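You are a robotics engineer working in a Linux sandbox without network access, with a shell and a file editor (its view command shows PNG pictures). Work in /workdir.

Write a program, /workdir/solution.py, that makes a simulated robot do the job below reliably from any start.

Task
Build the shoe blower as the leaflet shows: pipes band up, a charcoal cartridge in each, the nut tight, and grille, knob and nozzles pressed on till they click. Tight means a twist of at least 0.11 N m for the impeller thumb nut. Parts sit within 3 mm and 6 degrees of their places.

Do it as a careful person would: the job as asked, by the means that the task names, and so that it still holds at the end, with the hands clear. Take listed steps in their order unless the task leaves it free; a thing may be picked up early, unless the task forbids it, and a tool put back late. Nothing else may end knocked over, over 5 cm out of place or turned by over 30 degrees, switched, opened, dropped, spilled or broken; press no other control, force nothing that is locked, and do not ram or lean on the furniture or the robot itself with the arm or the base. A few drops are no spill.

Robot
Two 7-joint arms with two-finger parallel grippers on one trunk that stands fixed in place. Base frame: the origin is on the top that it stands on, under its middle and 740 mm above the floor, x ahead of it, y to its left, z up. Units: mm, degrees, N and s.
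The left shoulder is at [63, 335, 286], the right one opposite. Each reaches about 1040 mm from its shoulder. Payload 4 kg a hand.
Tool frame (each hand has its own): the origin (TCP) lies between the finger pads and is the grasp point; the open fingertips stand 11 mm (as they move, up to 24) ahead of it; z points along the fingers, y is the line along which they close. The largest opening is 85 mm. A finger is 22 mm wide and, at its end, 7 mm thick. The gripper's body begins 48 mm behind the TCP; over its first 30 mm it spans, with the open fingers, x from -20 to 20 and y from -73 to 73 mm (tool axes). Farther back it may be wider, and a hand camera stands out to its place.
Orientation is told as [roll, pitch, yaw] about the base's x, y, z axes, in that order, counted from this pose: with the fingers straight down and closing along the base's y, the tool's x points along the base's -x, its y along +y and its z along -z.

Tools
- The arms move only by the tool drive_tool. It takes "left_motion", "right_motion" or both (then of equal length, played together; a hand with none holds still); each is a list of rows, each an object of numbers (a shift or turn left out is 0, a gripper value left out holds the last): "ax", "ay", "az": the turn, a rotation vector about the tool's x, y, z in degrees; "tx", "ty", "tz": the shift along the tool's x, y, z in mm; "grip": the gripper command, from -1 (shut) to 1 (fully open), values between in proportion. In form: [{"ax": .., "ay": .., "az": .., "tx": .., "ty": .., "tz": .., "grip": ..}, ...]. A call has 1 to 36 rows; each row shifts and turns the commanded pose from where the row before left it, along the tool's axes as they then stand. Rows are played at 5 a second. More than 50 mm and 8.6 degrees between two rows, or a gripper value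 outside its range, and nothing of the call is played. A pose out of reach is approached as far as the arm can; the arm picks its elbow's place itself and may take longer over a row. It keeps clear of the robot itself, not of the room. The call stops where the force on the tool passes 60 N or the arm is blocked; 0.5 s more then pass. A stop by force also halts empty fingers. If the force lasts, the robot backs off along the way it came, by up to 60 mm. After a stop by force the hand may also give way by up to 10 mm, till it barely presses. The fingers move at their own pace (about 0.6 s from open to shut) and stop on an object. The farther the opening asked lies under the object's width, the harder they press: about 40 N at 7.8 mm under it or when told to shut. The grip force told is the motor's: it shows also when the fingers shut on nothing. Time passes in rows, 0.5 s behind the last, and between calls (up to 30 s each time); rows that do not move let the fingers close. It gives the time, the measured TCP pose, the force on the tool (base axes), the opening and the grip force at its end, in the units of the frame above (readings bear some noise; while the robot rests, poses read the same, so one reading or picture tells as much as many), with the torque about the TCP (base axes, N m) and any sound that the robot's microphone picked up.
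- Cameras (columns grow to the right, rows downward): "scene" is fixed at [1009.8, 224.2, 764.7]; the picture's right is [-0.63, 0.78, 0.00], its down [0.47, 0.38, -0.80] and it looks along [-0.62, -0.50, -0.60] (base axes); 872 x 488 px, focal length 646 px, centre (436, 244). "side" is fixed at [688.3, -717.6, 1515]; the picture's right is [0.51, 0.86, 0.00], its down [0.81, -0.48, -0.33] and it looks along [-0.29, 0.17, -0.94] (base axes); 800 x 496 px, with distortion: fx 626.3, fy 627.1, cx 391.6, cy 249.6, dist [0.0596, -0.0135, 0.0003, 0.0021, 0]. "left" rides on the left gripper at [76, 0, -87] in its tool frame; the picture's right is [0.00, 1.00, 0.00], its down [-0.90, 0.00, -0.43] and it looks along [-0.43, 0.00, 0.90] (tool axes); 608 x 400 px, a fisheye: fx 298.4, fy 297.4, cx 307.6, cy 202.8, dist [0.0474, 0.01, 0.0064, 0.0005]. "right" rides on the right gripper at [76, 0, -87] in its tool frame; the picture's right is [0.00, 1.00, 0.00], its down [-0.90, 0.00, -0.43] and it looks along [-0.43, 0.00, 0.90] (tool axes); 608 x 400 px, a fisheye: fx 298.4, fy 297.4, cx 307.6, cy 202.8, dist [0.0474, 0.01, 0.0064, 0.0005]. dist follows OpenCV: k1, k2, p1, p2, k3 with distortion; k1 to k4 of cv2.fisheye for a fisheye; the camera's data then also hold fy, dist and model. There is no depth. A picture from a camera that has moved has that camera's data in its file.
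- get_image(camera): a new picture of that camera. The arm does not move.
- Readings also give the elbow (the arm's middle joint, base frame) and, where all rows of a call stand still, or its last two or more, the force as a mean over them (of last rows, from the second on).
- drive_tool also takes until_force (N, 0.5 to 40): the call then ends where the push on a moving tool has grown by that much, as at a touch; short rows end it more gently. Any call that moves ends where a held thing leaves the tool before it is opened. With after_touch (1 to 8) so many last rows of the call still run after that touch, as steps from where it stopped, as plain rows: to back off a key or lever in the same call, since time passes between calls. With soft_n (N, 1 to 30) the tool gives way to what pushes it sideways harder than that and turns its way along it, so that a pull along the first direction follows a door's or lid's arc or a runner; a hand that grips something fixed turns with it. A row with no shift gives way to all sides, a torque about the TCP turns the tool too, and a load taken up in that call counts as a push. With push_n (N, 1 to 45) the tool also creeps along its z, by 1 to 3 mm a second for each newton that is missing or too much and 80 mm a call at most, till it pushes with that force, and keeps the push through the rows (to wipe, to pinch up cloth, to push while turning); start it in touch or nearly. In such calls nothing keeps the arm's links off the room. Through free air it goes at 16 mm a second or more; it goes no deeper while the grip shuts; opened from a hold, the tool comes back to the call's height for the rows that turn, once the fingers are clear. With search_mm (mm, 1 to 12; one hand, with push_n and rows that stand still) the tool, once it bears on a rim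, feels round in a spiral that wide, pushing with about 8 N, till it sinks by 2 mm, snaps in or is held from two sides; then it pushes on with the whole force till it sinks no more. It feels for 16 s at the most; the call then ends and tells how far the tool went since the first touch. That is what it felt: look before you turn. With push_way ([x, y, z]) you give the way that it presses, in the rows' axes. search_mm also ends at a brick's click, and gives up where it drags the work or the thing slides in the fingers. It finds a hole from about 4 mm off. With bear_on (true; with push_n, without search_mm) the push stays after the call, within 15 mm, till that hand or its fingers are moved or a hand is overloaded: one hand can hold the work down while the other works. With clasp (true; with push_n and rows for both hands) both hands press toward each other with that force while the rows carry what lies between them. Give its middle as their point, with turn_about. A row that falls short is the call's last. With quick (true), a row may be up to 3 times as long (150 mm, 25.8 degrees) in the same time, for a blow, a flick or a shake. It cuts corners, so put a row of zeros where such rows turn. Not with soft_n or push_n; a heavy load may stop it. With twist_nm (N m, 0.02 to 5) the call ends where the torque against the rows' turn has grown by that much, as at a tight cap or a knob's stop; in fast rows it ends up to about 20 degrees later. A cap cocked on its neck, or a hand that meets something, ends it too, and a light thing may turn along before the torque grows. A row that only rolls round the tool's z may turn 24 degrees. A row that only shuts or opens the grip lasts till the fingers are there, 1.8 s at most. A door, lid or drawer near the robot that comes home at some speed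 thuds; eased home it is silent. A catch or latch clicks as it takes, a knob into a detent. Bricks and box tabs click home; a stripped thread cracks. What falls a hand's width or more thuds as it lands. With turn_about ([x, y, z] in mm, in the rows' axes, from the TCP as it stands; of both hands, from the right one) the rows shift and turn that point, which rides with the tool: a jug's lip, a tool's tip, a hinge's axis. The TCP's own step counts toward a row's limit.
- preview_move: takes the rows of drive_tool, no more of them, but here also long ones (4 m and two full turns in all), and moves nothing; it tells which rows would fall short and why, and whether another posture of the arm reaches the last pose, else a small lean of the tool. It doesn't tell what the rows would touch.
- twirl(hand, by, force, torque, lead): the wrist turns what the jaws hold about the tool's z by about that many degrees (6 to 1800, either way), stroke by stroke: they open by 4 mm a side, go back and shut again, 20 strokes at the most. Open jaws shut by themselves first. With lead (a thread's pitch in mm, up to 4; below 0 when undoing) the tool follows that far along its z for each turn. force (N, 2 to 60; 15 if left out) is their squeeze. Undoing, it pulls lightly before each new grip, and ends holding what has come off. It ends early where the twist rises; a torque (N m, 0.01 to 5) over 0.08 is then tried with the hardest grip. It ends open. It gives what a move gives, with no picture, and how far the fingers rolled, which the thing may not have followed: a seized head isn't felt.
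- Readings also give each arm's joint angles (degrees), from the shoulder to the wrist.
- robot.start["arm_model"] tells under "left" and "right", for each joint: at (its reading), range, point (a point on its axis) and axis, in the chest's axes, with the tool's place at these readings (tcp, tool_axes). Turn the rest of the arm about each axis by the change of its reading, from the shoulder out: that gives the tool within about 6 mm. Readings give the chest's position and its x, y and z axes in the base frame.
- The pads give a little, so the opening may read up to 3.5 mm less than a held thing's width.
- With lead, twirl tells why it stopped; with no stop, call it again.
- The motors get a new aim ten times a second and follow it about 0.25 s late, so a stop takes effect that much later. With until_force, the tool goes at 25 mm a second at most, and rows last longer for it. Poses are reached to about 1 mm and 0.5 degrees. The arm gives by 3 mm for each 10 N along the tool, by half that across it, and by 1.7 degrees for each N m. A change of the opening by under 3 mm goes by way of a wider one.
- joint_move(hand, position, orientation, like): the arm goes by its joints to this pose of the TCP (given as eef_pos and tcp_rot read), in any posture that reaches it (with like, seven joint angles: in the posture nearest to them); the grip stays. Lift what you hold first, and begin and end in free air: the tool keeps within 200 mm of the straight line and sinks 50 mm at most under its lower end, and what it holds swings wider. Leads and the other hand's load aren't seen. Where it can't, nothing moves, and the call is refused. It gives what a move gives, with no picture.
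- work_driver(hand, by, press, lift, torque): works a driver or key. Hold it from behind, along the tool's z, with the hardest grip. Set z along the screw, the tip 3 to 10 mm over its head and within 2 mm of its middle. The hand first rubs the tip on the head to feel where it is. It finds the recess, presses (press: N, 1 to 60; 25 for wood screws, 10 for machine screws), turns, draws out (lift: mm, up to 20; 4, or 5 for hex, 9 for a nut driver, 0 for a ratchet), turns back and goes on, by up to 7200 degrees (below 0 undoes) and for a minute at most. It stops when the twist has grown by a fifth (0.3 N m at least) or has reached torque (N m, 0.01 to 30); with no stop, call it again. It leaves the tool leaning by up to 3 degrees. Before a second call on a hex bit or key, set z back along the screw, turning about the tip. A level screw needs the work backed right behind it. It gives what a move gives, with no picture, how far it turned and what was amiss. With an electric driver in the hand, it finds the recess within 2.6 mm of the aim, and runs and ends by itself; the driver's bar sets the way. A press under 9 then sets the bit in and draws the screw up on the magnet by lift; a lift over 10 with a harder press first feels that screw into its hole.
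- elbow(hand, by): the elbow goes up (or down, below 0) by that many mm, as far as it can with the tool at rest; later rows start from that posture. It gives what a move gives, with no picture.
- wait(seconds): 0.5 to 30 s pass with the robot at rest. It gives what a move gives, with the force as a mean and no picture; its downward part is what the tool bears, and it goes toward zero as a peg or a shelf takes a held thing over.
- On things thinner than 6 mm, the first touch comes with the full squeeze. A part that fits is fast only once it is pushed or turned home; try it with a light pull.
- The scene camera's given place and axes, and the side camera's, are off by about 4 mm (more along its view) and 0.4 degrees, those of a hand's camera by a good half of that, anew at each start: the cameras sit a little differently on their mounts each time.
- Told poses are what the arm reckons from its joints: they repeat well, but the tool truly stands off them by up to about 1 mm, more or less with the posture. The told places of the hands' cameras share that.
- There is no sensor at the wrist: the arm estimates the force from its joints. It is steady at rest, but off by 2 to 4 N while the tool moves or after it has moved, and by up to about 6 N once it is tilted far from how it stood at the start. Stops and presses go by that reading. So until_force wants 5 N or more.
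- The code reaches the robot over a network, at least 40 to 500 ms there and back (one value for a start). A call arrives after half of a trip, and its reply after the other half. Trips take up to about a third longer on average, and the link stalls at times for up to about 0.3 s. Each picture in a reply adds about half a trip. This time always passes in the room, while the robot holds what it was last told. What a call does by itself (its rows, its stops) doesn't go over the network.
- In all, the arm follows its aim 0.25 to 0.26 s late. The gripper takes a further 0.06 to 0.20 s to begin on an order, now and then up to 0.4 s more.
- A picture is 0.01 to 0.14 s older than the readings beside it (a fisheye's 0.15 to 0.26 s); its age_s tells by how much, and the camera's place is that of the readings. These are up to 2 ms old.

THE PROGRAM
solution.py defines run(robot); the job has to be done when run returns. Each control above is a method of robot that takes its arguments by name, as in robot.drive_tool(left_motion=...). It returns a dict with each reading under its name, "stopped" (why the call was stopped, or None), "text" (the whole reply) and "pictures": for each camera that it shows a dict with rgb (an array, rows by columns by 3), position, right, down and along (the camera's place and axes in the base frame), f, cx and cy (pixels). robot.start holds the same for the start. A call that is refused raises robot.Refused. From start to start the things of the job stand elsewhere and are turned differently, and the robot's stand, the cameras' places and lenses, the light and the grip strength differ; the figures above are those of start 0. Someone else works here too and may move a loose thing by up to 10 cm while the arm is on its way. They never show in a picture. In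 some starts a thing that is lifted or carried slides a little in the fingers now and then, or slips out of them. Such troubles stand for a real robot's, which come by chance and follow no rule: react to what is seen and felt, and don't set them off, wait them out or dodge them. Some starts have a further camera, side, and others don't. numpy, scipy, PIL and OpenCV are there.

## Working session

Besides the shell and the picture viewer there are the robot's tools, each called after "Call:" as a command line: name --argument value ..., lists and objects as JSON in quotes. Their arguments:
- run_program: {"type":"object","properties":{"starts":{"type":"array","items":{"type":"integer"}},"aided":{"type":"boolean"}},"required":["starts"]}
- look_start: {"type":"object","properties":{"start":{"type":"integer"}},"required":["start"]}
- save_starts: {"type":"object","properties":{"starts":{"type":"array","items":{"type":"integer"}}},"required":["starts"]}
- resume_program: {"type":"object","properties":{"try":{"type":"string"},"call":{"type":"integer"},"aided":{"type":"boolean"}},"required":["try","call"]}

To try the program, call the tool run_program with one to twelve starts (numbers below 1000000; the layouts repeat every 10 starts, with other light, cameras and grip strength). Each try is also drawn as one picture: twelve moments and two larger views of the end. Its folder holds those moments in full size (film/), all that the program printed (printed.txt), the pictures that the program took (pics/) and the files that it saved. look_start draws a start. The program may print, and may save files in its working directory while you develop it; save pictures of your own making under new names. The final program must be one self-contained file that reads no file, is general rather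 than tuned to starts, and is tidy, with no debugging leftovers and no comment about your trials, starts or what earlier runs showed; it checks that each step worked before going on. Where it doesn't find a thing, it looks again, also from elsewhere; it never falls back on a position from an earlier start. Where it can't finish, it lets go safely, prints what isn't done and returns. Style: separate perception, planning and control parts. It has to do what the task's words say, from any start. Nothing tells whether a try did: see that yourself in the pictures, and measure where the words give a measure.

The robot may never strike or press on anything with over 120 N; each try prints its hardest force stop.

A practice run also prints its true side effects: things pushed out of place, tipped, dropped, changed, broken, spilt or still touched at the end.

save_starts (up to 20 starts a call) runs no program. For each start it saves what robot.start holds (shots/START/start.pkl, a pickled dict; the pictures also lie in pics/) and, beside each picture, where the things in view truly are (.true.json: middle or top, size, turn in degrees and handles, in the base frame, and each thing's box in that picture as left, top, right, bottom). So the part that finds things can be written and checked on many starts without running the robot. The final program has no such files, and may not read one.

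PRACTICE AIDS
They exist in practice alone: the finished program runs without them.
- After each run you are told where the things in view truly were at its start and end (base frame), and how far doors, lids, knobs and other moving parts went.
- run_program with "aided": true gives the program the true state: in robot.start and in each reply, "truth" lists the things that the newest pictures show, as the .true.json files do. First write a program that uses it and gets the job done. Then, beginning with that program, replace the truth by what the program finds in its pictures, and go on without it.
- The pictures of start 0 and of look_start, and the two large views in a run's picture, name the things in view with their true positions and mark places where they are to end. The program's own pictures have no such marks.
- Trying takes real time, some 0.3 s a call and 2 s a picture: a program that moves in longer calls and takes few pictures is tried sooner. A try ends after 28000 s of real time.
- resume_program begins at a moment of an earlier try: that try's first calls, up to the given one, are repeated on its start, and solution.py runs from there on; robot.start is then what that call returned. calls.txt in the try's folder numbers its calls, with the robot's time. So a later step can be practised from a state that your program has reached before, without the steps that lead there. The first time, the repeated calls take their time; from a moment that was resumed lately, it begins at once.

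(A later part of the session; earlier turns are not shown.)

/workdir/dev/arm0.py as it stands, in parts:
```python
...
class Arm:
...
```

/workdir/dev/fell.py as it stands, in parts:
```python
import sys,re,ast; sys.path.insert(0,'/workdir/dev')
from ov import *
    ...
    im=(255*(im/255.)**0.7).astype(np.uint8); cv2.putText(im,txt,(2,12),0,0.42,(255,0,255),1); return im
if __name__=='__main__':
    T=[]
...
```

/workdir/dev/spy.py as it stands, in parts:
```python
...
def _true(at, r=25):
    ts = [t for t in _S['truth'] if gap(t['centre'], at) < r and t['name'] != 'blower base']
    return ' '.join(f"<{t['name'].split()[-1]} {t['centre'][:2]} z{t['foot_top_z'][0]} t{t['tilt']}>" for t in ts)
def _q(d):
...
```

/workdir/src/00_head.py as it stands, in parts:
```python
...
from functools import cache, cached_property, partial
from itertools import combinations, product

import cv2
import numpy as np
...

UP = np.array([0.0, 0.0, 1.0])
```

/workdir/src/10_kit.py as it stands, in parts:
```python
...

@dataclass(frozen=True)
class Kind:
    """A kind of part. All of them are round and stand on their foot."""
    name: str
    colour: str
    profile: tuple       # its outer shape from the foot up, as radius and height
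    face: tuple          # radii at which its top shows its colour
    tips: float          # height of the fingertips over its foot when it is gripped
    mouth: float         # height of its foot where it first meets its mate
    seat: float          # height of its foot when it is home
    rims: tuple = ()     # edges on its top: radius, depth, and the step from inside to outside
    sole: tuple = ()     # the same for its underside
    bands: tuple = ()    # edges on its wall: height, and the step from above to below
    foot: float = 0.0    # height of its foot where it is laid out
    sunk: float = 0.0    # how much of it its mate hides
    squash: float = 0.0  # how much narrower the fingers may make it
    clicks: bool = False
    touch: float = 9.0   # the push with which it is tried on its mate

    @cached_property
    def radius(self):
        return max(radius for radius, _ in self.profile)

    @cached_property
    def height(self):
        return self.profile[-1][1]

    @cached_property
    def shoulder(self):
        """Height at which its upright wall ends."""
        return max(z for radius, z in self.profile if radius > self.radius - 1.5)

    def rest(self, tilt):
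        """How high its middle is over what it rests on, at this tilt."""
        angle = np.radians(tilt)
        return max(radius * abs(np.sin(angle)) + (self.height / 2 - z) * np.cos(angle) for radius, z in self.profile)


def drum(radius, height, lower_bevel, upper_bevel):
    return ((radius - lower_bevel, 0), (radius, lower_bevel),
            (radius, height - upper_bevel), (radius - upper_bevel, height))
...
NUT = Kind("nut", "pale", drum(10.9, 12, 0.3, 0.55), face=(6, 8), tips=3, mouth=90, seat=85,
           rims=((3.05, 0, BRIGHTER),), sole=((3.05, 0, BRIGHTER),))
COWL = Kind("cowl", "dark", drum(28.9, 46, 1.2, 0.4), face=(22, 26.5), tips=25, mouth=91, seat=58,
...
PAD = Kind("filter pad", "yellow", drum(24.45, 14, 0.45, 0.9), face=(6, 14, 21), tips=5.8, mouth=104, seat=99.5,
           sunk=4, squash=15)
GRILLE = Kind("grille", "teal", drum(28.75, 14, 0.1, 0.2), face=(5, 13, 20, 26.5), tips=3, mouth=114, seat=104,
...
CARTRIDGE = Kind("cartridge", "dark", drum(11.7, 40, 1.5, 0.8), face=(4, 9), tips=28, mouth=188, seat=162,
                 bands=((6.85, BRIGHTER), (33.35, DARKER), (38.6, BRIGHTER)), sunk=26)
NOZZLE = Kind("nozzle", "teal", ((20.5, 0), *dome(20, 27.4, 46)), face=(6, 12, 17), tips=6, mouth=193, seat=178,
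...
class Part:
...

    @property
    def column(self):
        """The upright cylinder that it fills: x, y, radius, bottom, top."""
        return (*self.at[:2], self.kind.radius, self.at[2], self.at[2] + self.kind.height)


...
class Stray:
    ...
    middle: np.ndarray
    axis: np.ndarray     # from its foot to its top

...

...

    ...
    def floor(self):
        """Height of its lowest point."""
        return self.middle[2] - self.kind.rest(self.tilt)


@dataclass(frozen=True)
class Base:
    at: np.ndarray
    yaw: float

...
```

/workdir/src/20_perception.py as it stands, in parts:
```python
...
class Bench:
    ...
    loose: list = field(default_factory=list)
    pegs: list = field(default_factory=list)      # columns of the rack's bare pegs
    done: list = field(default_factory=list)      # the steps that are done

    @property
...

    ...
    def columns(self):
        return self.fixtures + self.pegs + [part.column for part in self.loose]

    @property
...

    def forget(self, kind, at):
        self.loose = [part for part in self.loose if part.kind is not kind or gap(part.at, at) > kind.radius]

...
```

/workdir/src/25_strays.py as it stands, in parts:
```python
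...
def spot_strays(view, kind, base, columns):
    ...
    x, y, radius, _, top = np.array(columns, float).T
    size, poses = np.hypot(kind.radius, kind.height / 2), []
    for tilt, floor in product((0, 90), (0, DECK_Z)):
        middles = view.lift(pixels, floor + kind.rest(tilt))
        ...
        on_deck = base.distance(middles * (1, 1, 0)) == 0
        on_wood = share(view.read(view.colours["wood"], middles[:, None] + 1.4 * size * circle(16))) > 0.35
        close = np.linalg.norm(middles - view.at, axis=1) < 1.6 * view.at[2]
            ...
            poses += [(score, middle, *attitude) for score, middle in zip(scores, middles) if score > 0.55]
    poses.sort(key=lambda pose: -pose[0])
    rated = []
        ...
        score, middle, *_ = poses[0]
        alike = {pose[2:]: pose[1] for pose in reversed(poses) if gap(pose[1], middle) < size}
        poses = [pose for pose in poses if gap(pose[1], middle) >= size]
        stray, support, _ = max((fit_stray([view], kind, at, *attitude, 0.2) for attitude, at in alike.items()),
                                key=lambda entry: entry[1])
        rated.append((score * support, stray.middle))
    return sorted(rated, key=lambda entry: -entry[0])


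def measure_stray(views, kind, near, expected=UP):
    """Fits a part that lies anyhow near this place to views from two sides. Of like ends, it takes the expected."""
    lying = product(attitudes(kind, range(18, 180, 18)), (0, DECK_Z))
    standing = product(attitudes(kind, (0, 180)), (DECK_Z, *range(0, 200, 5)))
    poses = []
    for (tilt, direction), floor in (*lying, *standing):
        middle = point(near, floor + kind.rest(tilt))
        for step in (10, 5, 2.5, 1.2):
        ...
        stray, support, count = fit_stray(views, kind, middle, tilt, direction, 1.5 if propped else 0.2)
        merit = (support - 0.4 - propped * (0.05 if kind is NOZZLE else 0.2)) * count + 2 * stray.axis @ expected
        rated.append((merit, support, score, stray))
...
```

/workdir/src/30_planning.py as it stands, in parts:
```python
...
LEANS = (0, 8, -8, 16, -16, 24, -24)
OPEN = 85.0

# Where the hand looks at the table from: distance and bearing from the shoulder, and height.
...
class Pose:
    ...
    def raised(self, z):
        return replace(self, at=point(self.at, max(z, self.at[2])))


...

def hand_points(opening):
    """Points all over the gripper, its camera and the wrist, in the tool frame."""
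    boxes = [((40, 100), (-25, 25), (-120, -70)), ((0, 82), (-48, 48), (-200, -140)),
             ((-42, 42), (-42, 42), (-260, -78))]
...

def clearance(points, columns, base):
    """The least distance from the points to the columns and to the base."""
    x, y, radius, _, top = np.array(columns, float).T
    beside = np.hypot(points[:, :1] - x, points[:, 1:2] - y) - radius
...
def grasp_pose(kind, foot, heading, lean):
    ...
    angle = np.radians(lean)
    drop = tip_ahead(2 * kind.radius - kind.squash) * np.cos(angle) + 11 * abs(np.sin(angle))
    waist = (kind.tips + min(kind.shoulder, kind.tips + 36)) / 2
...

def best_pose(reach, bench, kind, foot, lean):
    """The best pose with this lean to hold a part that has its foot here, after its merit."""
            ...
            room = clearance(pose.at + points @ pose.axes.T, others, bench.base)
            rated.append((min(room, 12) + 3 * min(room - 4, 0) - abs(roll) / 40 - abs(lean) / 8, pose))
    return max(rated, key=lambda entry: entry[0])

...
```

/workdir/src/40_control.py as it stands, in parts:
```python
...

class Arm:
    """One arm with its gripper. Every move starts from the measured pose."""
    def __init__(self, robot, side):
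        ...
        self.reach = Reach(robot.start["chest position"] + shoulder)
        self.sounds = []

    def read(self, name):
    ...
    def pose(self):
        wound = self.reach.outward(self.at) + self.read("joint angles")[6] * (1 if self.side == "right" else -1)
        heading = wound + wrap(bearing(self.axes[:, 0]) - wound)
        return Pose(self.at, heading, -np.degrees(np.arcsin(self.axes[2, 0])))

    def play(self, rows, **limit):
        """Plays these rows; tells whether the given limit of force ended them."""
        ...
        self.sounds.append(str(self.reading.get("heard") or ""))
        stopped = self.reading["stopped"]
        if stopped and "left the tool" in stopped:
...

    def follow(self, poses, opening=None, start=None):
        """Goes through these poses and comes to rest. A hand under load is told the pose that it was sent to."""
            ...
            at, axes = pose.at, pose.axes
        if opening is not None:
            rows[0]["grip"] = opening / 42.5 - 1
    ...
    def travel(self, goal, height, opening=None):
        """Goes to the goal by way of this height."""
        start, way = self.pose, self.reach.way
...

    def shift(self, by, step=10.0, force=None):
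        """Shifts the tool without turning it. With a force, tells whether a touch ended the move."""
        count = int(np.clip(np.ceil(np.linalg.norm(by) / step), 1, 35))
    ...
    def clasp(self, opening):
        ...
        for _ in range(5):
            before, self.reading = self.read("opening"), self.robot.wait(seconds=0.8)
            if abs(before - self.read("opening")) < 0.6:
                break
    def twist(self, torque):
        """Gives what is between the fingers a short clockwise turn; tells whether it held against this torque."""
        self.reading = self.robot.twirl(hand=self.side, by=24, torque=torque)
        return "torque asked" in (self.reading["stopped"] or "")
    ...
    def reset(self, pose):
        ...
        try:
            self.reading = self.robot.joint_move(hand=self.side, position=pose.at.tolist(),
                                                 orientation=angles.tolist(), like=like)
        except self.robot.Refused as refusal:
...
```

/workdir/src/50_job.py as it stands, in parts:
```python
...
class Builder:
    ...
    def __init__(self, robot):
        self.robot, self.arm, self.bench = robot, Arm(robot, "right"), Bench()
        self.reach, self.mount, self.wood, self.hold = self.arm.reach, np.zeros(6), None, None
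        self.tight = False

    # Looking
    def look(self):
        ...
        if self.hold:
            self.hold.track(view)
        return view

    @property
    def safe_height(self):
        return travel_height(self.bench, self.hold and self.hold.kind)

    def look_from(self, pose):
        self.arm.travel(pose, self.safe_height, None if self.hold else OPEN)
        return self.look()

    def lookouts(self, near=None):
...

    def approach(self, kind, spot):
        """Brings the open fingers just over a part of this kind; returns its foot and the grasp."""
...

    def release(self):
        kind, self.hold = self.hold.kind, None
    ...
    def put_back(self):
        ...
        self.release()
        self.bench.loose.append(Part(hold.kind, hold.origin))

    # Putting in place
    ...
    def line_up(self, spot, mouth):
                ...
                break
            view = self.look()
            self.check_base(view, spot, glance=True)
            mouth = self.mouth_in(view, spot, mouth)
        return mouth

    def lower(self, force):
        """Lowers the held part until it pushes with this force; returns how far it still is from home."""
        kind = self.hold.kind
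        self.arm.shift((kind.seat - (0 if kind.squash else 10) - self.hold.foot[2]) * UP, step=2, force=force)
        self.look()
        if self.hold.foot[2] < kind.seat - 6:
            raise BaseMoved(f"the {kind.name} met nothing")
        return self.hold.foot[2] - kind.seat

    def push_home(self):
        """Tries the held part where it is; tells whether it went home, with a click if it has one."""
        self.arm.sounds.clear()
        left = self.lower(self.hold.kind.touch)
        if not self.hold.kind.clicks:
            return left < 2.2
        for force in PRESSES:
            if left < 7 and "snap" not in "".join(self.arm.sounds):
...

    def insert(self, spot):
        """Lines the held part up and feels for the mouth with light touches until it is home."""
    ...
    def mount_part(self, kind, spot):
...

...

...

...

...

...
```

View /tmp/m.png

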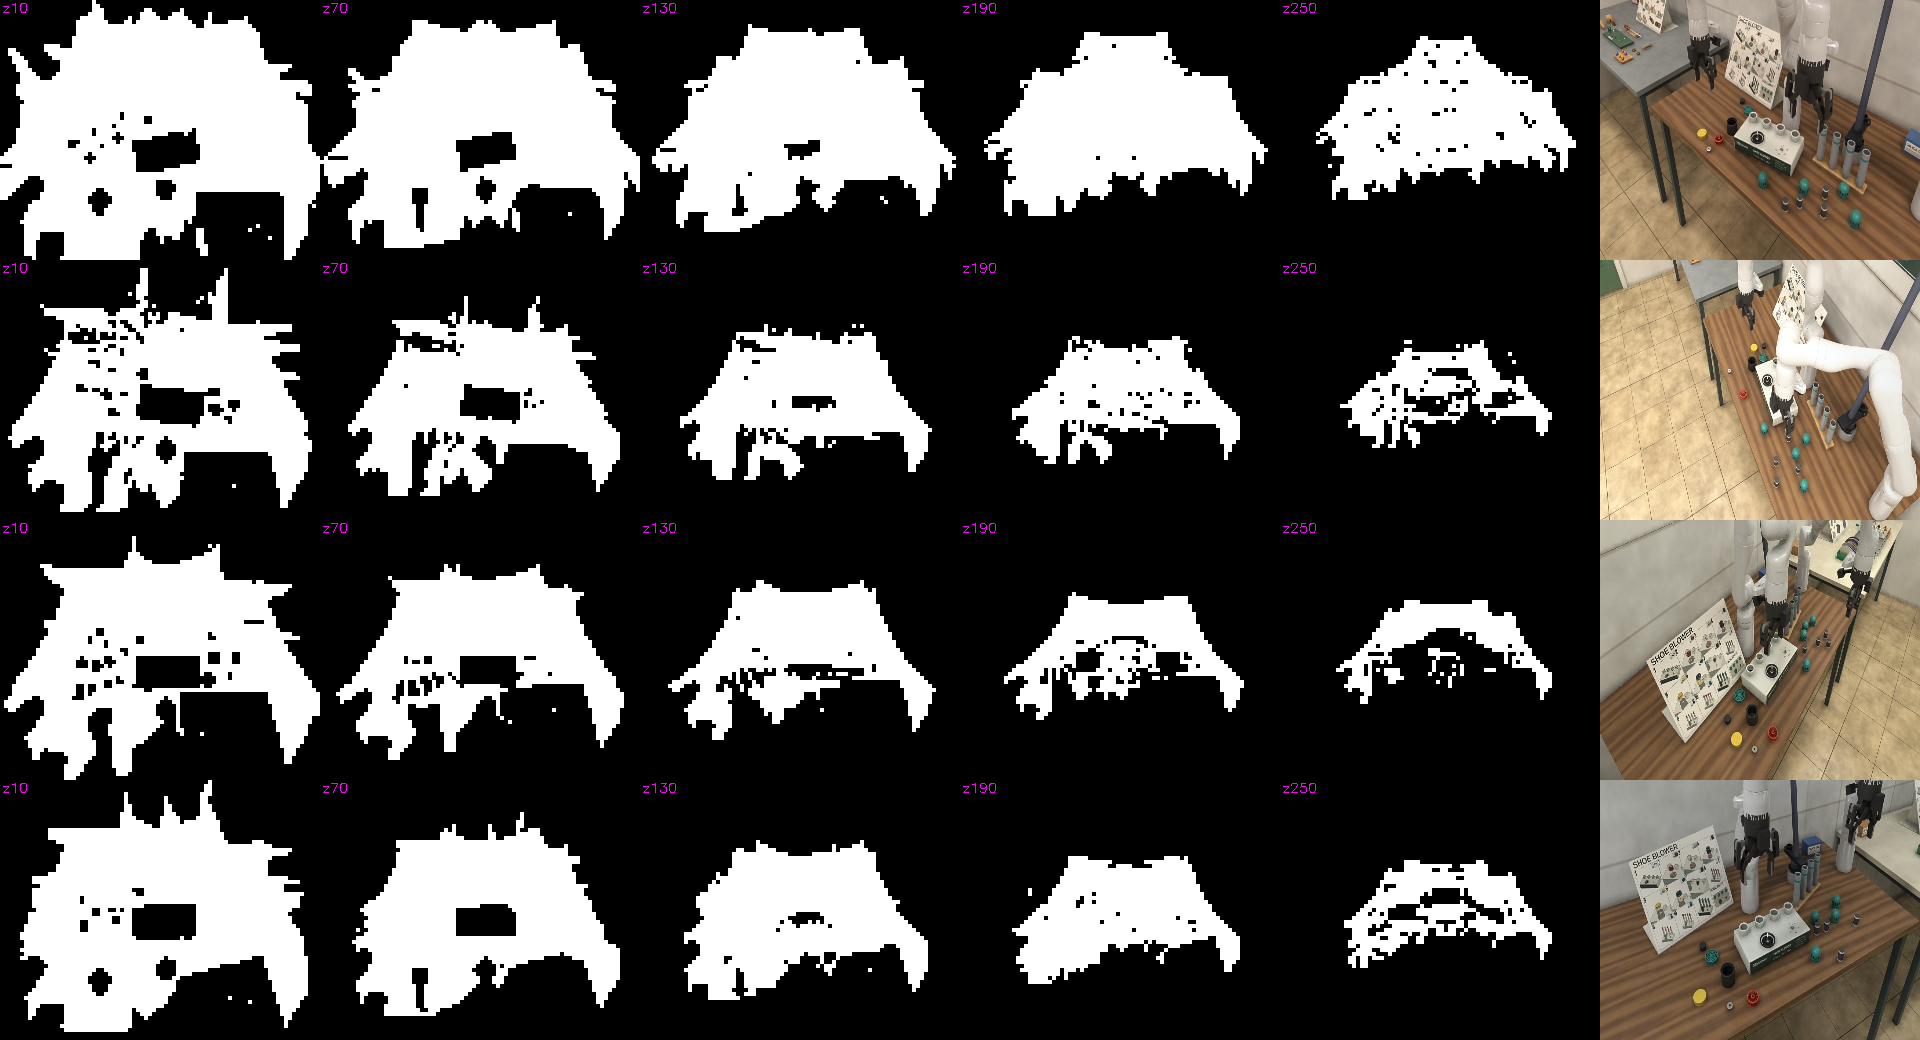

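```bash
cd /workdir; export OMP_NUM_THREADS=1 OPENBLAS_NUM_THREADS=1; mkdir -p bak; cp -r src bak/src_v2
cat > /tmp/e1.py <<'E'
import sys; sys.path.insert(0,'/workdir/dev')
from ed import *
def edit(name,f):
    p='/workdir/src/'+name; s=f(open(p).read()); open(p,'w').write(s)

def kit(s):
    s=sub(s,'''    clicks: bool = False
''','''    clicks: bool = False
    alike: bool = False  # whether its two ends look the same
''')
    s=sub(s,'sole=((3.05, 0, BRIGHTER),))','sole=((3.05, 0, BRIGHTER),), alike=True)')
    s=sub(s,'sunk=4, squash=15)','sunk=4, squash=15, alike=True)')
    s=sub(s,'(38.6, BRIGHTER)), sunk=26)','(38.6, BRIGHTER)), sunk=26, alike=True)')
    s=sub(s,'''    @cached_property
    def shoulder(self):''','''    @cached_property
    def size(self):
        """How far it reaches from its middle."""
        return np.hypot(self.radius, self.height / 2)

    @cached_property
    def width(self):
        """The opening at which the fingers hold it."""
        return 2 * self.radius - self.squash

    @cached_property
    def shoulder(self):''')
    s=between(s,'''    @property
    def foot(self):
        return self.middle''','''    @property
    def tilt''','')
    s=sub(s,'''        return self.middle[2] - self.kind.rest(self.tilt)
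''','''        return self.middle[2] - self.kind.rest(self.tilt)

    def covers(self, at):
        """Whether this place lies within it, as seen from above."""
        ends = self.middle + np.outer((-0.5, 0.5), self.kind.height * self.axis)
        return min(gap(at, on_axis) for on_axis in np.linspace(*ends, 20)) < self.kind.radius + 5
''')
    s=sub(s,'axis: np.ndarray     # from its foot to its top','axis: np.ndarray = field(default_factory=UP.copy)     # from its foot to its top')
    return s
edit('10_kit.py',kit)

def perc(s):
    i=s.index('@dataclass\nclass Bench'); bench=s[i:]; s=s[:i].rstrip()+'\n'
    bench=sub(bench,'''    pegs: list = field(default_factory=list)      # columns of the rack's bare pegs
    done: list = field(default_factory=list)      # the steps that are done
''','''    taken: list = field(default_factory=list)     # the parts that were picked up, as they stood
    done: list = field(default_factory=list)      # the steps that are done
    space: Space = field(default_factory=Space)
''')
    bench=sub(bench,'''        return self.fixtures + self.pegs + [part.column for part in self.loose]
''','''        pegs = [(*part.at[:2], 11, 0, 55) for part in self.taken if part.at[2] > 0]
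        return self.fixtures + pegs + [part.column for part in self.loose]
''')
    bench=sub(bench,'''    def forget(self, kind, at):''','''    def has(self, at):
        """Whether this point lies in the middle of a part that is known."""
        columns = self.fixtures[:len(self.mounted)] + [part.column for part in self.loose]
        return any(gap(column, at) < 8 and at[2] < column[4] for column in columns)

    def forget(self, kind, at):''')
    space='''

class Space:
    """The room over the table, in cells. A cell is known to be free once wood has been seen through it."""
    CELL, CORNER, SHAPE = 20.0, np.array([-300, -1100, 0]), np.array([65, 80, 15])

    def __init__(self):
        self.free = np.zeros(self.SHAPE, bool)

    def note(self, view):
        middles = self.CORNER + self.CELL * (np.moveaxis(np.indices(self.SHAPE), 0, -1) + 0.5)
        self.free |= view.read(cv2.erode(view.colours["wood"], np.ones((7, 7))), middles) > 0.8

    def doubt(self, points):
        """The share of these points that are not known to be free."""
        cells = np.clip((points - self.CORNER) // self.CELL, 0, self.SHAPE - 1).astype(int)
        return 1 - self.free[tuple(cells.T)].mean()


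'''
    open('/workdir/src/28_bench.py','w').write(space+bench)
    return s
edit('20_perception.py',perc)

def strays(s):
    s=sub(s,'''    size, poses = np.hypot(kind.radius, kind.height / 2), []
''','''    poses = []
''')
    s=sub(s,'''        on_wood = share(view.read(view.colours["wood"], middles[:, None] + 1.4 * size * circle(16))) > 0.35''','''        on_wood = share(view.read(view.colours["wood"], middles[:, None] + 1.4 * kind.size * circle(16))) > 0.35''')
    s=s.replace('middle) < size}','middle) < kind.size}').replace('middle) >= size]','middle) >= kind.size]')
    s=sub(s,'''    return sorted(rated, key=lambda entry: -entry[0])


def measure_stray(views, kind, near, expected=UP):
    """Fits a part that lies anyhow near this place to views from two sides. Of like ends, it takes the expected."""
''','''    return ranked(entry for entry in rated if entry[0] > 0.3)


def measure_stray(views, guess):
    """Fits a part that lies anyhow near a guess to views from two sides; None if they do not show one."""
    kind = guess.kind
''')
    s=sub(s,'middle = point(near, floor','middle = point(guess.middle, floor')
    s=between(s,'''        merit = (support - 0.4''',None,'''        merit = (support - 0.4 - propped * (0.05 if kind is NOZZLE else 0.2)) * count + 2 * stray.axis @ guess.axis
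        rated.append((merit, stray, support))
    _, stray, support = max(rated, key=itemgetter(0), default=(0, None, 0))
    if support < 0.48:
        return None
    return replace(stray, axis=-stray.axis) if kind.alike and stray.axis @ guess.axis < 0 else stray
''')
    s=sub(s,'''    poses.sort(key=lambda pose: -pose[0])''','''    poses.sort(key=itemgetter(0), reverse=True)''')
    s=sub(s,'key=lambda entry: entry[1])','key=itemgetter(1))')
    return s
edit('25_strays.py',strays)

def head(s):
    s=sub(s,'from itertools import combinations, product\n','from itertools import combinations, product\nfrom operator import itemgetter\n')
    s=sub(s,'''UP = np.array''','''def ranked(rated):
    """Of pairs of a merit and a thing, the things from the best on."""
    return [thing for _, thing in sorted(rated, key=itemgetter(0), reverse=True)]


UP = np.array''')
    return s
edit('00_head.py',head)

def plan(s):
    s=sub(s,'''        return replace(self, at=point(self.at, max(z, self.at[2])))
''','''        return self if self.at[2] >= z else replace(self, at=point(self.at, z))

    def eased(self):
        """The pose with no more lean than suits a swing over the table."""
        return self if abs(self.lean) <= 30 else replace(self, lean=np.clip(self.lean, -30, 30))
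''')
    s=sub(s,'''

def hand_points(opening):''','''
    def route(self, start, goal, height):
        """Poses from start to goal by way of this height."""
        up, over = start.raised(height), goal.raised(height)
        stops = (start, up, up.eased(), over.eased(), over, goal)
        return [pose for leg, (here, there) in enumerate(zip(stops, stops[1:])) if here is not there
                for pose in self.way(here, there, swing=leg == 2)]


@cache
def hand_points(opening):''')
    s=between(s,'''    boxes = [((40, 100)''','''

def clearance''','''    boxes = [((40, 100), (-25, 25), (-120, -70)), ((0, 82), (-48, 48), (-200, -140))]
    boxes += [((-42, 42), (-42, 42), (z - 70, z)) for z in range(-78, -300, -70)]
    shapes = gripper_shapes(opening) + [np.array(list(product(*box))) for box in boxes]
    lines = [np.linspace(a, b, 5) for corners in shapes for a, b in combinations(corners, 2)]
    return np.unique(np.vstack(lines).round(1), axis=0)
''')
    s=sub(s,'tip_ahead(2 * kind.radius - kind.squash)','tip_ahead(kind.width)')
    s=sub(s,'''def best_pose(reach''','''def room_merit(room):
    return min(room, 12) + 3 * min(room - 4, 0)


def best_pose(reach''')
    s=sub(s,'rated.append((min(room, 12) + 3 * min(room - 4, 0) - abs(roll)','rated.append((room_merit(room) - abs(roll)')
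    s=s.replace('key=lambda entry: entry[0]','key=itemgetter(0)')
    s+='''

@dataclass(frozen=True)
class Grip:
    """How the fingers hold a fallen part. Leaning the hand tilts the part by as much."""
    inside: np.ndarray   # its middle in the tool frame
    lean: float
    tilt: float          # of its top toward the camera's side

    def turned(self, by):
        return replace(self, lean=self.lean + by, tilt=self.tilt + by)

    def pose(self, middle, heading):
        pose = Pose(middle, heading, self.lean)
        return pose.shifted(-pose.axes @ self.inside)


@cache
def plan_grip(kind, tilt, lean, by):
    """The best grip with which a part is taken up, turned by so much and set down, after its merit."""
    middles = np.array(list(product(np.arange(-60, 60, 1.5), [0], np.arange(-30, 80, 1.5))))
    tip, axis = tip_ahead(kind.width), turn("y", lean - tilt) @ -UP
    wall = middles[:, None] + np.outer(np.arange(1, kind.shoulder) - kind.height / 2, axis)
    on_pads = np.minimum(11 - abs(wall[..., 0]), 17 - abs(wall[..., 2] - tip + 17))
    merits = np.minimum(ramp(on_pads, 0, 5).sum(1), 16) / 2 - np.linalg.norm(middles - (tip - 12) * UP, axis=1) / 15
    fits = (on_pads.max(1) > 2) & (middles[:, 2] - kind.rest(180 - tilt + lean) > -40)
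    for turned, spare in ((0, kind.tips if abs(tilt) < 20 else 2.5), (by, 2.5)):
        up = turn("y", lean + turned) @ -UP
        fits &= middles @ up - kind.rest(tilt + turned) + spare < (hand_points(kind.width) @ up).min()
    merits = np.where(fits, merits, -np.inf)
    return merits.max(), Grip(middles[merits.argmax()], lean, tilt)


def rate_pose(reach, bench, kind, pose):
    """The merit of a pose at a fallen part, by the room that the hand has there."""
    if not (reach.allows(pose) and reach.allows(pose.raised(travel_height(bench, kind)))):
        return -np.inf
    points = pose.at + hand_points(loose_opening(kind)) @ pose.axes.T
    room = clearance(points, bench.columns + POLE, bench.base)
    return room_merit(room) - 15 * bench.space.doubt(points) - abs(pose.heading - reach.outward(pose.at)) / 40


def plan_lifts(reach, bench, stray):
    """Ways to take a fallen part up, the best first: the grasp, and the grip with which it is set down."""
    kind, rated = stray.kind, []
    for heading in reach.outward(stray.middle) + np.arange(-140, 141, 7):
        along, across, up = stray.axis @ turn("z", heading)
        if abs(across) > 0.2:
            continue
        tilt = 2 * round(bearing((up, along)) / 2)
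        for goal, lean in product(range(-180, 181, 90), range(STEEPEST[0], STEEPEST[1] + 1, 15)):
            by = wrap(goal - tilt)
            if STEEPEST[0] - 5 <= lean + by <= STEEPEST[1] + 5:
                merit, grip = plan_grip(kind, tilt, lean, by)
                grasp = grip.pose(stray.middle, heading)
                merit += rate_pose(reach, bench, kind, grasp) - 15 * abs(across) - abs(goal) / 30 - abs(lean) / 30
                rated.append((merit, (grasp, replace(grip.turned(by), tilt=goal))))
    return ranked(entry for entry in rated if entry[0] > -25)


def plan_standing(reach, bench, kind, grip):
    """Ways to stand a held part up on the table, the best first.

    Each is a place and the poses in which the hand sets it down there and, a quarter turn at a time,
    takes it anew and sets it down again. Every place lies midway between two things on the table.
    """
    grips, rated = [grip], []
    while grips[-1].tilt:
        tilt = grips[-1].tilt
        by = -90 * np.sign(tilt)
        _, anew = plan_grip(kind, tilt, STEEPEST[int(tilt > 0)], by)
        grips += [anew, anew.turned(by)]
    things = np.array([column[:2] for column in bench.columns + POLE + [part.column for part in bench.taken]])
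    for xy in 30 * np.unique(np.rint((things[:, None] + things) / 60).reshape(-1, 2), axis=0):
        around = point(xy, 10) + (kind.size + 15) * circle(12)
        room = clearance(point(xy, 0)[None], bench.columns + POLE, bench.base) - kind.size
        if room < 15 or not 220 < gap(xy, reach.shoulder) < 600:
            continue
        for heading in reach.outward(point(xy, 0)) + np.arange(-120, 121, 20):
            poses = [each.pose(point(xy, kind.rest(each.tilt)), heading) for each in grips]
            merit = min(rate_pose(reach, bench, kind, pose) for pose in poses[:3])
            rated.append((merit + min(room, 60) / 10 - 10 * bench.space.doubt(around), (xy, poses)))
    return ranked(entry for entry in rated if entry[0] > 0)
'''
    s=sub(s,'OPEN = 85.0\n','STEEPEST = (-62, 28)             # how far the hand can lean either way with its fingertips at the table\nOPEN = 85.0\n')
    return s
edit('30_planning.py',plan)

def ctl(s):
    s=sub(s,'''        wound = self.reach.outward(self.at) + self.read("joint angles")[6] * (1 if self.side == "right" else -1)
''','''        joints = self.read("joint angles")
        wound = self.reach.outward(self.at) + (joints[4] + joints[6]) * (1 if self.side == "right" else -1)
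''')
    s=between(s,'''    def play(self, rows''','''        stopped = self.reading["stopped"]''','''    def order(self, control, **arguments):
        try:
            self.reading = control(**arguments)
        except self.robot.Refused as refusal:
            raise Stuck(f"the robot refused: {refusal}") from refusal
        self.clicked |= "snap" in str(self.reading.get("heard"))

    def play(self, rows, **limit):
        """Plays these rows; tells whether the given limit of force ended them."""
        self.order(self.robot.drive_tool, **{f"{self.side}_motion": rows}, **limit)
''')
    s=sub(s,'        self.sounds = []\n','        self.clicked = False\n')
    s=between(s,'''    def follow(self''','''        if opening is not None''','''    def reaches(self, poses):
        """Whether the arm would get through these poses."""
        rows = rows_through(self, poses[::-(len(poses) // 36 + 1)][::-1])
        with suppress(self.robot.Refused):
            return "every row is in reach" in self.robot.preview_move(**{f"{self.side}_motion": rows})["text"]
        return False

    def follow(self, poses, opening=None, start=None):
        """Goes through these poses and comes to rest. A hand under load is told the pose that it was sent to."""
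        rows = rows_through(start or self, poses + poses[-1:])
''')
    s=between(s,'''        """Goes to the goal by way of this height."""''','''
    def shift''','''        self.follow(self.reach.route(self.pose, goal, height), opening)
''')
    s=sub(s,'''class Arm:''','''def rows_through(start, poses):
    """The rows that take the tool from start through these poses."""
    rows = []
    for here, there in zip([start] + poses, poses):
        turned = Rotation.from_matrix(here.axes.T @ there.axes).as_rotvec(degrees=True)
        values = map(float, [*(there.at - here.at) @ here.axes, *turned])
        rows.append(dict(zip(("tx", "ty", "tz", "ax", "ay", "az"), values)))
    return rows


class Arm:''')
    s=sub(s,'''            before, self.reading = self.read("opening"), self.robot.wait(seconds=0.8)
''','''            before = self.read("opening")
            self.order(self.robot.wait, seconds=0.8)
''')
    s=sub(s,'self.reading = self.robot.twirl(hand=self.side, by=24, torque=torque)','self.order(self.robot.twirl, hand=self.side, by=24, torque=torque)')
    s=between(s,'''        try:
            self.reading = self.robot.joint_move''',None,'''        self.order(self.robot.joint_move, hand=self.side, position=pose.at.tolist(), orientation=angles.tolist(),
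                   like=like)
''')
    return s
edit('40_control.py',ctl)

def job(s):
    s=sub(s,'''        self.reach, self.mount, self.wood, self.hold = self.arm.reach, np.zeros(6), None, None
        self.tight = False
''','''        self.reach, self.mount, self.wood = self.arm.reach, np.zeros(6), None
        self.hold = None     # the part in the fingers
        self.lost = None     # what is known of this step's part, once it has fallen
        self.tight = False
''')
    s=sub(s,'''            self.hold.track(view)
        return view''','''            self.hold.track(view)
        else:
            self.bench.space.note(view)
        return view''')
    s=sub(s,'''        return travel_height(self.bench, self.hold and self.hold.kind)''','''        part = self.hold or self.lost
        return travel_height(self.bench, part and part.kind)''')
    s=between(s,'''    def approach(self''','''    def release(self)''','''    def choose(self, kind, spot):
        """Chooses one of the parts of this kind that stand ready and looks at it from above; None if there is none."""
        near = self.arm.at
        for _ in range(8):
            if not self.bench.known(kind):
                self.survey([kind], near)
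            if not self.bench.known(kind):
                break
            part, grasp = plan_grasp(self.reach, self.bench, self.bench.known(kind), spot)
            near = part.at
            for seen in self.bench.note(self.look_from(grasp.raised(near[2] + kind.height + 80))):
                if seen.kind is kind and gap(seen.at, near) < 15:
                    return seen
            self.bench.forget(kind, near)
        return None

    def seize(self, kind, grasp):
        """Lowers the open fingers to this grasp and closes them on a part."""
        if self.arm.shift(grasp.at - self.arm.at, step=5, force=TOUCH):
            raise Trouble(f"the fingers met something beside the {kind.name}")
        self.arm.clasp(kind.width if kind.squash else 0)
        if not self.arm.holds(kind.width) or self.arm.read("opening") > kind.width + 4:
            raise Trouble(f"the fingers missed the {kind.name}")

    def pick_up(self, part, spot):
        """Takes an upright part, after a look at it from close by."""
        kind, (_, grasp) = part.kind, plan_grasp(self.reach, self.bench, [part], spot)
        overhead = gap(grasp.at, self.arm.at) < 25 and np.abs(grasp.axes - self.arm.axes).max() < 0.2
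        self.arm.travel(grasp.raised(part.at[2] + kind.height + 36), 0 if overhead else self.safe_height,
                        loose_opening(kind))
        found = measure_part(self.look(), kind, part.at, 4.5)
        self.bench.forget(kind, part.at)
        if found.support < 0.45:
            raise Trouble(f"the {kind.name} is not where it was seen")
        foot, grasp = point(found.at, part.at[2]), grasp.shifted(point(found.at - part.at, 0))
        if gap(grasp.at, self.arm.at) > 0.8:
            self.arm.shift(point(grasp.at - self.arm.at, 0))
        self.seize(kind, grasp)
        self.hold = Hold(kind, self.look(), foot, turn("z", self.arm.pose.heading), self.arm.read("opening"))
        self.bench.taken.append(Part(kind, foot))
        self.arm.clicked = False
        self.arm.shift(55 * UP, step=10)
        self.look()

    def fetch(self, kind, spot):
        part = None if self.lost else self.choose(kind, spot)
        if part is None:
            self.lost = self.lost or Stray(kind, self.arm.at)
            part = self.retrieve()
        self.pick_up(part, spot)

''')
    s=sub(s,'''        self.bench.loose.append(Part(hold.kind, hold.origin))
''','''        if not self.lost:
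            self.bench.loose.append(Part(hold.kind, hold.origin))

    # Getting a fallen part back

    def guesses(self):
        """Where the lost part may lie: where it was last, and then what looks like it from the lookouts."""
        kind, tried = self.lost.kind, []
        yield self.lost
        for pose in self.lookouts(self.lost.middle):
            places = spot_strays(self.look_from(pose), kind, self.bench.base, self.bench.columns + POLE)
            for middle in places[:2]:
                if all(gap(middle, other) > 15 for other in tried):
                    tried.append(middle)
                    yield Stray(kind, middle)

    def find_lost(self):
        """Examines one guess after the other from two sides, until one proves to be the lost part."""
        for guess in self.guesses():
            distance = np.clip(gap(guess.middle, self.reach.shoulder), 215, 580)
            z = self.safe_height if guess.middle[2] > DECK_Z else travel_height(self.bench)
            views = [self.look_from(self.reach.pose(distance, self.reach.outward(guess.middle), z, roll))
                     for roll in (-55, 55)]
            stray = measure_stray(views, guess)
            if stray and not self.bench.has(stray.middle):
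                for view in views:
                    self.bench.note(view)
                self.bench.loose = [part for part in self.bench.loose if not stray.covers(part.at)]
                return stray
        raise Missing(f"no {self.lost.kind.name} was found")

    def first_in_reach(self, ways, poses_of):
        """The first of these ways whose poses the arm would get through."""
        for way in ways[:60]:
            first, *others = stops = poses_of(way)
            poses = self.reach.route(self.arm.pose, first, self.safe_height)
            if self.arm.reaches(poses + [pose for leg in zip(stops, others) for pose in self.reach.way(*leg)]):
                return way
        raise Missing(f"the fallen {self.lost.kind.name} cannot be stood up")

    def set_down(self, kind, pose, height):
        """Carries what the fingers hold to this pose by way of a height, sets it down by touch and lets go."""
        self.arm.travel(pose.shifted(15 * UP), height)
        self.arm.shift(pose.at - 2 * UP - self.arm.at, step=2, force=TOUCH)
        self.arm.grip(loose_opening(kind))
        self.arm.shift(6 * UP)

    def stand_up(self, stray):
        """Carries a fallen part to a clear place on the table and turns it upright there."""
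        kind = stray.kind
        grasp, grip = self.first_in_reach(plan_lifts(self.reach, self.bench, stray), lambda way: way[:1])
        self.arm.travel(grasp.shifted(50 * UP), self.safe_height, loose_opening(kind))
        place, poses = self.first_in_reach(plan_standing(self.reach, self.bench, kind, grip), lambda way: way[1][:3])
        self.seize(kind, grasp)
        self.set_down(kind, poses[0], self.safe_height)
        self.lost = Stray(kind, point(place, kind.height / 2))
        for grasp, turned in zip(poses[1::2], poses[2::2]):
            self.arm.move(grasp.shifted(6 * UP))
            self.seize(kind, grasp)
            self.set_down(kind, turned, kind.size + 50)
        self.arm.shift((kind.height + 20) * UP, step=20)

    def retrieve(self):
        """Finds the lost part and sees to it that it stands upright on the table or the rack."""
        for _ in range(5):
            stray = self.lost = self.find_lost()
            for floor in (0, stray.kind.foot):
                if stray.tilt < 5 and abs(stray.floor - floor) < 4:
                    return Part(stray.kind, point(stray.middle, floor))
            self.stand_up(stray)
        raise Trouble(f"the {self.lost.kind.name} does not stay upright")
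''')
    s=between(s,'''        self.look()
        if self.hold.foot[2] < kind.seat - 6:''','''    def insert(self''','''        view = self.look()
        left = self.hold.foot[2] - kind.seat
        if left < (-8.5 if kind is NUT else -6):
            raise BaseMoved(f"the {kind.name} met nothing")
        if kind is NUT and left < -3:
            self.check_base(view, FAN, glance=True)
            self.lost = Stray(NUT, self.hold.origin, -UP)
            raise Trouble("the nut slides past the thread, so it is upside down")
        return left

    def push_home(self):
        """Tries the held part where it is; tells whether it went home, with a click if it has one."""
        left = self.lower(self.hold.kind.touch)
        if not self.hold.kind.clicks:
            return left < 2.2
        for force in PRESSES:
            if left < 7 and not self.arm.clicked:
                left = self.lower(force)
        return self.arm.clicked

''')
    s=sub(s,'''        if not self.in_place(kind, spot):
            self.bench.done.pop()
            raise Dropped(f"the {kind.name} is not in its place")''','''        if not self.in_place(kind, spot):
            self.bench.done.pop()
            self.lost = Stray(kind, self.bench.base.place(spot, kind.mouth))
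            raise Trouble(f"the {kind.name} is not in its place")''')
    s=between(s,'''    def find_again(self):''','''    def attempt(self''','''    def note_loss(self):
        """Notes that the part has left the fingers. Over its spot it may have gone in, which is checked next."""
        hold, self.hold = self.hold, None
        if hold or self.lost:
            self.lost = Stray((hold or self.lost).kind, self.arm.at)
        if hold and (self.arm.clicked or not hold.kind.clicks):
            step = STEPS[len(self.bench.done)]
            if gap(self.arm.at, self.bench.base.place(step[1])) < 25:
                self.bench.done.append(step)

''')
    s=sub(s,'''                    self.hold = None
                if isinstance(trouble, Missing)''','''                    self.note_loss()
                if isinstance(trouble, Missing)''')
    s=sub(s,'''                remedies = {BaseMoved: self.look_for_base, Dropped: self.find_again, Stuck: self.unstick}
                remedy = remedies.get(type(trouble), self.back_out)''','''                remedy = {BaseMoved: self.look_for_base, Stuck: self.unstick}.get(type(trouble), self.back_out)''')
    s=sub(s,'''            self.attempt(partial(self.mount_part, kind, spot))
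''','''            self.attempt(partial(self.mount_part, kind, spot))
            self.lost = None
''')
    s=s.replace('suppress(Trouble, self.robot.Refused)','suppress(Trouble)')
    return s
edit('50_job.py',job)
E
python3 /tmp/e1.py && dev/build.sh dev/spy.py && wc -l solution.py
cat > dev/t_plan.py <<'E'
import sys,os; sys.path.insert(0,'/workdir/dev')
from fell import *
from multiprocessing import Pool
R=Reach(np.array([63,-335,286.]))
def one(c):
    k=c['kind']; out=f"{c['run'][-2:]}:{c['far']:3d} {k.name[:5]:5s} t{c['tilt']:<3} {c['c'].round(0)} r{gap(c['c'],R.shoulder):.0f}"
    if len(c['near'])<2: return out+' no views'
    V=[pk(c['run'],n) for n in c['near']]
    st=measure_stray(V,Stray(k,c['c']+(6,-5,4)))
    if not st: return out+' NONE'
    if st.tilt<5 and abs(st.floor)<4: return None
    b=Bench(V[0].base); seen={}
    for n in list(range(1,14))+[c['far']]+c['near']:
        v=pk(c['run'],n)
        if v.wood is not None and not v.d['hold']: b.space.note(v)
        for t in v.d['truth']:
            if t['name'] in NAMES and t['tilt']<5 and t['foot_top_z'][0]<12:
                seen[tuple(np.rint(np.array(t['centre'][:2])/20))]=Part(NAMES[t['name']],point(t['centre'],NAMES[t['name']].foot))
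    for p in seen.values(): (b.loose if KINDS.index(p.kind)>=KINDS.index(k) and not st.covers(p.at) else b.taken).append(p)
    t0=time.time(); L=plan_lifts(R,b,st); t1=time.time()
    out+=f' tilt{st.tilt:.0f} lifts {len(L)} {t1-t0:.1f}s'
    if not L: return out+' <<<<'
    g,grip=L[0]; room=clearance(g.at+hand_points(loose_opening(k))@g.axes.T,b.columns+POLE,b.base)
    out+=f' roll{g.heading-R.outward(g.at):.0f} l{g.lean}>{grip.lean:.0f} t>{grip.tilt} in{grip.inside[::2]} room{room:.0f}'
    P=plan_standing(R,b,k,grip); out+=f' | places {len(P)} {time.time()-t1:.1f}s'
    if P: out+=f' {P[0][0]} roll{P[0][1][0].heading-R.outward(P[0][1][0].at):.0f}'
    return out+(' <<<<' if room<2 or not P else '')
if __name__=='__main__':
    cv2.setNumThreads(1)
    C=[c for c in cases() if c['own'] and (not set(sys.argv)&set(SHORT) or c['kind'].name.split()[-1] in sys.argv)]
    C.sort(key=lambda c:KINDS.index(c['kind']))
    with Pool(2) as p: print('\n'.join(o for o in p.map(one,C,1) if o))
E
time python3 dev/t_plan.py
```

```text
1834 solution.py
22: 14 impel t169 [ 309. -380.   71.] r250 tilt169 lifts 205 0.9s roll-7 l28>-52 t>90 in[ 4.5 13.5] room5 | places 13 0.7s [300.  -0.] roll-102
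27: 16 impel t0   [ 561. -198.   67.] r517 tilt0 lifts 351 0.4s roll0 l-2>-2 t>0 in[ 0. 18.] room8 | places 99 0.3s [ 330. -300.] roll0
34: 21 nut   t90  [ 474. -910.   11.] r707 no views
21: 30 cowl  t90  [ 324. -473.   87.] r295 tilt90 lifts 70 0.3s roll-83 l28>-62 t>0 in[0.  7.5] room9 | places 14 0.1s [ 480. -390.] roll121
23: 35 filte t0   [ 387. -526.   53.] r376 tilt0 lifts 327 0.3s roll0 l-2>-2 t>0 in[ 0.  22.5] room15 | places 346 0.5s [ 480. -510.] roll0
27: 38 filte t171 [ 520. -231.   69.] r469 tilt0 lifts 347 0.4s roll-77 l-2>-2 t>0 in[ 0.  22.5] room11 | places 149 0.3s [ 330. -300.] roll0
20: 44 grill t8   [ 253. -434.   69.] r214 tilt8 lifts 149 0.5s roll-35 l28>22 t>0 in[ 6.  16.5] room9 | places 288 0.4s [ 300. -600.] roll0
23: 42 grill t0   [ 314. -463.   65.] r282 tilt0 lifts 278 0.3s roll0 l28>28 t>0 in[ 9.  16.5] room7 | places 303 0.5s [ 360. -570.] roll-0
27: 45 grill t152 [ 443. -195.   78.] r405 tilt152 lifts 134 0.3s roll-91 l-2>-66 t>90 in[0.  7.5] room4 | places 4 0.8s [ 570. -390.] roll40
20: 51 knob  t88  [ 357. -473.   15.] r325 tilt90 lifts 15 0.1s roll21 l13>13 t>-90 in[ 0.  13.5] room42 | places 86 1.5s [ 450. -240.] roll60
21: 47 knob  t180 [ 348. -284.   67.] r290 tilt180 lifts 441 0.6s roll7 l28>-62 t>90 in[ 1.5 21. ] room4 | places 92 1.3s [ 420. -600.] roll82
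22: 66 knob  t180 [ 317. -277.   67.] r261 tilt180 lifts 433 0.5s roll-20 l28>-62 t>90 in[ 1.5 21. ] room4 | places 129 1.3s [ 420. -600.] roll82
23: 49 knob  t180 [ 276. -238.   67.] r234 tilt180 lifts 369 0.3s roll-34 l28>-62 t>90 in[ 1.5 21. ] room4 | places 123 1.5s [ 480. -510.] roll-82
27: 52 knob  t0   [ 415. -118.   67.] r414 tilt0 lifts 338 0.4s roll0 l13>13 t>0 in[ 6. 18.] room4 | places 211 0.4s [ 330. -300.] roll-20
34: 49 knob  t14  [ 291. -346.   70.] r228 tilt16 lifts 130 0.3s roll68 l-2>-18 t>0 in[-7.5 18. ] room8 | places 533 0.7s [ 420. -300.] roll0
20: 66 pipe  t90  [273. -21.  16.] r378 tilt90 lifts 41 0.5s roll-35 l13>13 t>90 in[ 0. 12.] room15 | places 142 0.7s [ 450. -540.] roll80
20: 82 pipe  t75  [269. -87.  31.] r322 tilt76 lifts 48 0.4s roll71 l-17>-3 t>90 in[ 0.  10.5] room7 | places 139 0.8s [ 420. -540.] roll-40
21: 62 pipe  t90  [ 117. -331.   16.] r54 no views
21: 76 pipe  t90  [ 204. -318.   16.] r142 tilt90 lifts 21 0.0s roll94 l-62>28 t>0 in[ 3.  25.5] room0 | places 219 0.2s [ 390. -660.] roll-99 <<<<
22: 81 pipe  t90  [ 341. -141.   16.] r339 tilt90 lifts 60 0.4s roll-56 l-2>-2 t>-90 in[ 0.  10.5] room0 | places 145 0.6s [ 390. -660.] roll-100 <<<<
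22: 98 pipe  t0   [  93. -185.   75.] r153 tilt0 lifts 157 0.3s roll-7 l13>13 t>0 in[ 9.  55.5] room27 | places 260 0.2s [ 270. -720.] roll80
23: 64 pipe  t0   [ 237. -359.  145.] r176 tilt0 lifts 270 0.5s roll7 l13>13 t>0 in[ 9.  55.5] room99 | places 364 0.4s [ 270. -660.] roll0
23: 80 pipe  t90  [ 144. -249.   16.] r118 no views
27: 69 pipe  t90  [ 288. -407.   16.] r236 tilt90 lifts 16 0.0s roll14 l28>28 t>-90 in[ 1.5 13.5] room74 | places 9 0.2s [ 420. -420.] roll40
27: 86 pipe  t90  [ 301. -375.   15.] r241 tilt90 lifts 16 0.0s roll0 l28>28 t>-90 in[ 1.5 13.5] room54 | places 9 0.2s [ 420. -420.] roll40
34: 82 pipe  t90  [ 115. -286.   16.] r71 no views
20: 96 cartr t90  [432. -94.  12.] r441 tilt90 lifts 60 0.2s roll70 l13>13 t>90 in[ 3.  16.5] room4 | places 312 1.9s [ 450. -240.] roll60
20:103 cartr t90  [410.  59.  12.] r525 tilt90 lifts 27 0.1s roll7 l-2>-2 t>90 in[ 0. 15.] room0 | places 311 1.9s [ 480. -180.] roll80 <<<<
20:110 cartr t90  [ 443. -126.   12.] r434 tilt90 lifts 19 0.0s roll-21 l-2>-2 t>90 in[ 0. 15.] room34 | places 314 2.0s [ 480. -210.] roll80
21: 83 cartr t0   [ 310. -416.   78.] r260 tilt0 lifts 272 0.3s roll0 l-2>-2 t>0 in[ 0. 33.] room15 | places 515 0.4s [ 330. -630.] roll0
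21: 90 cartr t90  [ 368. -312.   70.] r306 tilt90 lifts 20 0.1s roll-7 l13>13 t>-90 in[ 3.  16.5] room4 | places 103 1.2s [ 390. -600.] roll40
21: 97 cartr t90  [ 242. -181.   12.] r236 tilt90 lifts 54 0.0s roll84 l13>13 t>-90 in[ 3.  16.5] room16 | places 103 1.2s [ 390. -600.] roll40
21: 97 cartr t90  [473. -74.  12.] r486 tilt90 lifts 46 0.0s roll41 l28>-62 t>0 in[ 0.  19.5] room18 | places 171 0.4s [ 450. -600.] roll62
22:105 cartr t90  [  92. -396.   12.] r68 no views
23: 86 cartr t90  [ 292. -391.   70.] r236 tilt90 lifts 43 0.0s roll-63 l13>13 t>-90 in[ 3.  16.5] room0 | places 150 1.6s [ 450. -540.] roll60 <<<<
23: 93 cartr t0   [ 363. -183.   78.] r336 tilt0 lifts 319 0.3s roll0 l13>13 t>0 in[ 7.5 33. ] room29 | places 672 0.7s [ 270. -660.] roll0
27: 93 cartr t0   [ 472. -231.   78.] r422 tilt0 lifts 338 0.3s roll0 l-2>-2 t>0 in[ 0. 33.] room13 | places 412 0.4s [ 510. -420.] roll0
27:100 cartr t90  [155. 119.  12.] r463 tilt90 lifts 60 0.0s roll98 l-2>-2 t>90 in[ 0. 15.] room1 | places 13 1.1s [ 450. -450.] roll-40 <<<<
27:107 cartr t90  [277. 107.  12.] r491 tilt90 lifts 44 0.1s roll-42 l-2>-2 t>-90 in[ 0. 15.] room0 | places 12 1.2s [ 450. -450.] roll-40 <<<<
27:114 cartr t0   [ 328. -122.   78.] r340 tilt0 lifts 319 0.3s roll-0 l-2>-2 t>0 in[ 0. 33.] room10 | places 410 0.5s [ 330. -300.] roll-0
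34: 87 cartr t90  [ 345. -484.   12.] r319 tilt90 lifts 57 0.1s roll48 l28>-62 t>0 in[ 0.  19.5] room14 | places 241 0.6s [ 390. -630.] roll-41
34: 94 cartr t90  [ 317. -603.   12.] r369 tilt90 lifts 15 0.0s roll-7 l28>-62 t>0 in[ 0.  19.5] room80 | places 239 0.6s [ 390. -630.] roll-41
34:101 cartr t90  [ 346. -116.   12.] r358 tilt90 lifts 29 0.0s roll-28 l13>13 t>90 in[ 3.  16.5] room10 | places 167 2.2s [ 390. -570.] roll-60
20:129 nozzl t156 [ 374. -190.   23.] r343 tilt157 lifts 184 0.4s roll63 l13>-53 t>90 in[ 0.  10.5] room0 | places 450 2.0s [ 450. -240.] roll81 <<<<
21:131 nozzl t115 [ 287. -164.   21.] r282 tilt115 lifts 15 0.1s roll7 l-2>22 t>-90 in[ 0.  10.5] room0 | places 178 1.4s [390. -90.] roll-79 <<<<
27:140 nozzl t180 [223. 108.  22.] r471 tilt180 lifts 629 0.6s roll29 l-62>28 t>-90 in[ 0.  10.5] room13 | places 49 1.1s [270. 150.] roll40
real	2m13.130s
user	4m14.159s
sys	0m1.774s
```

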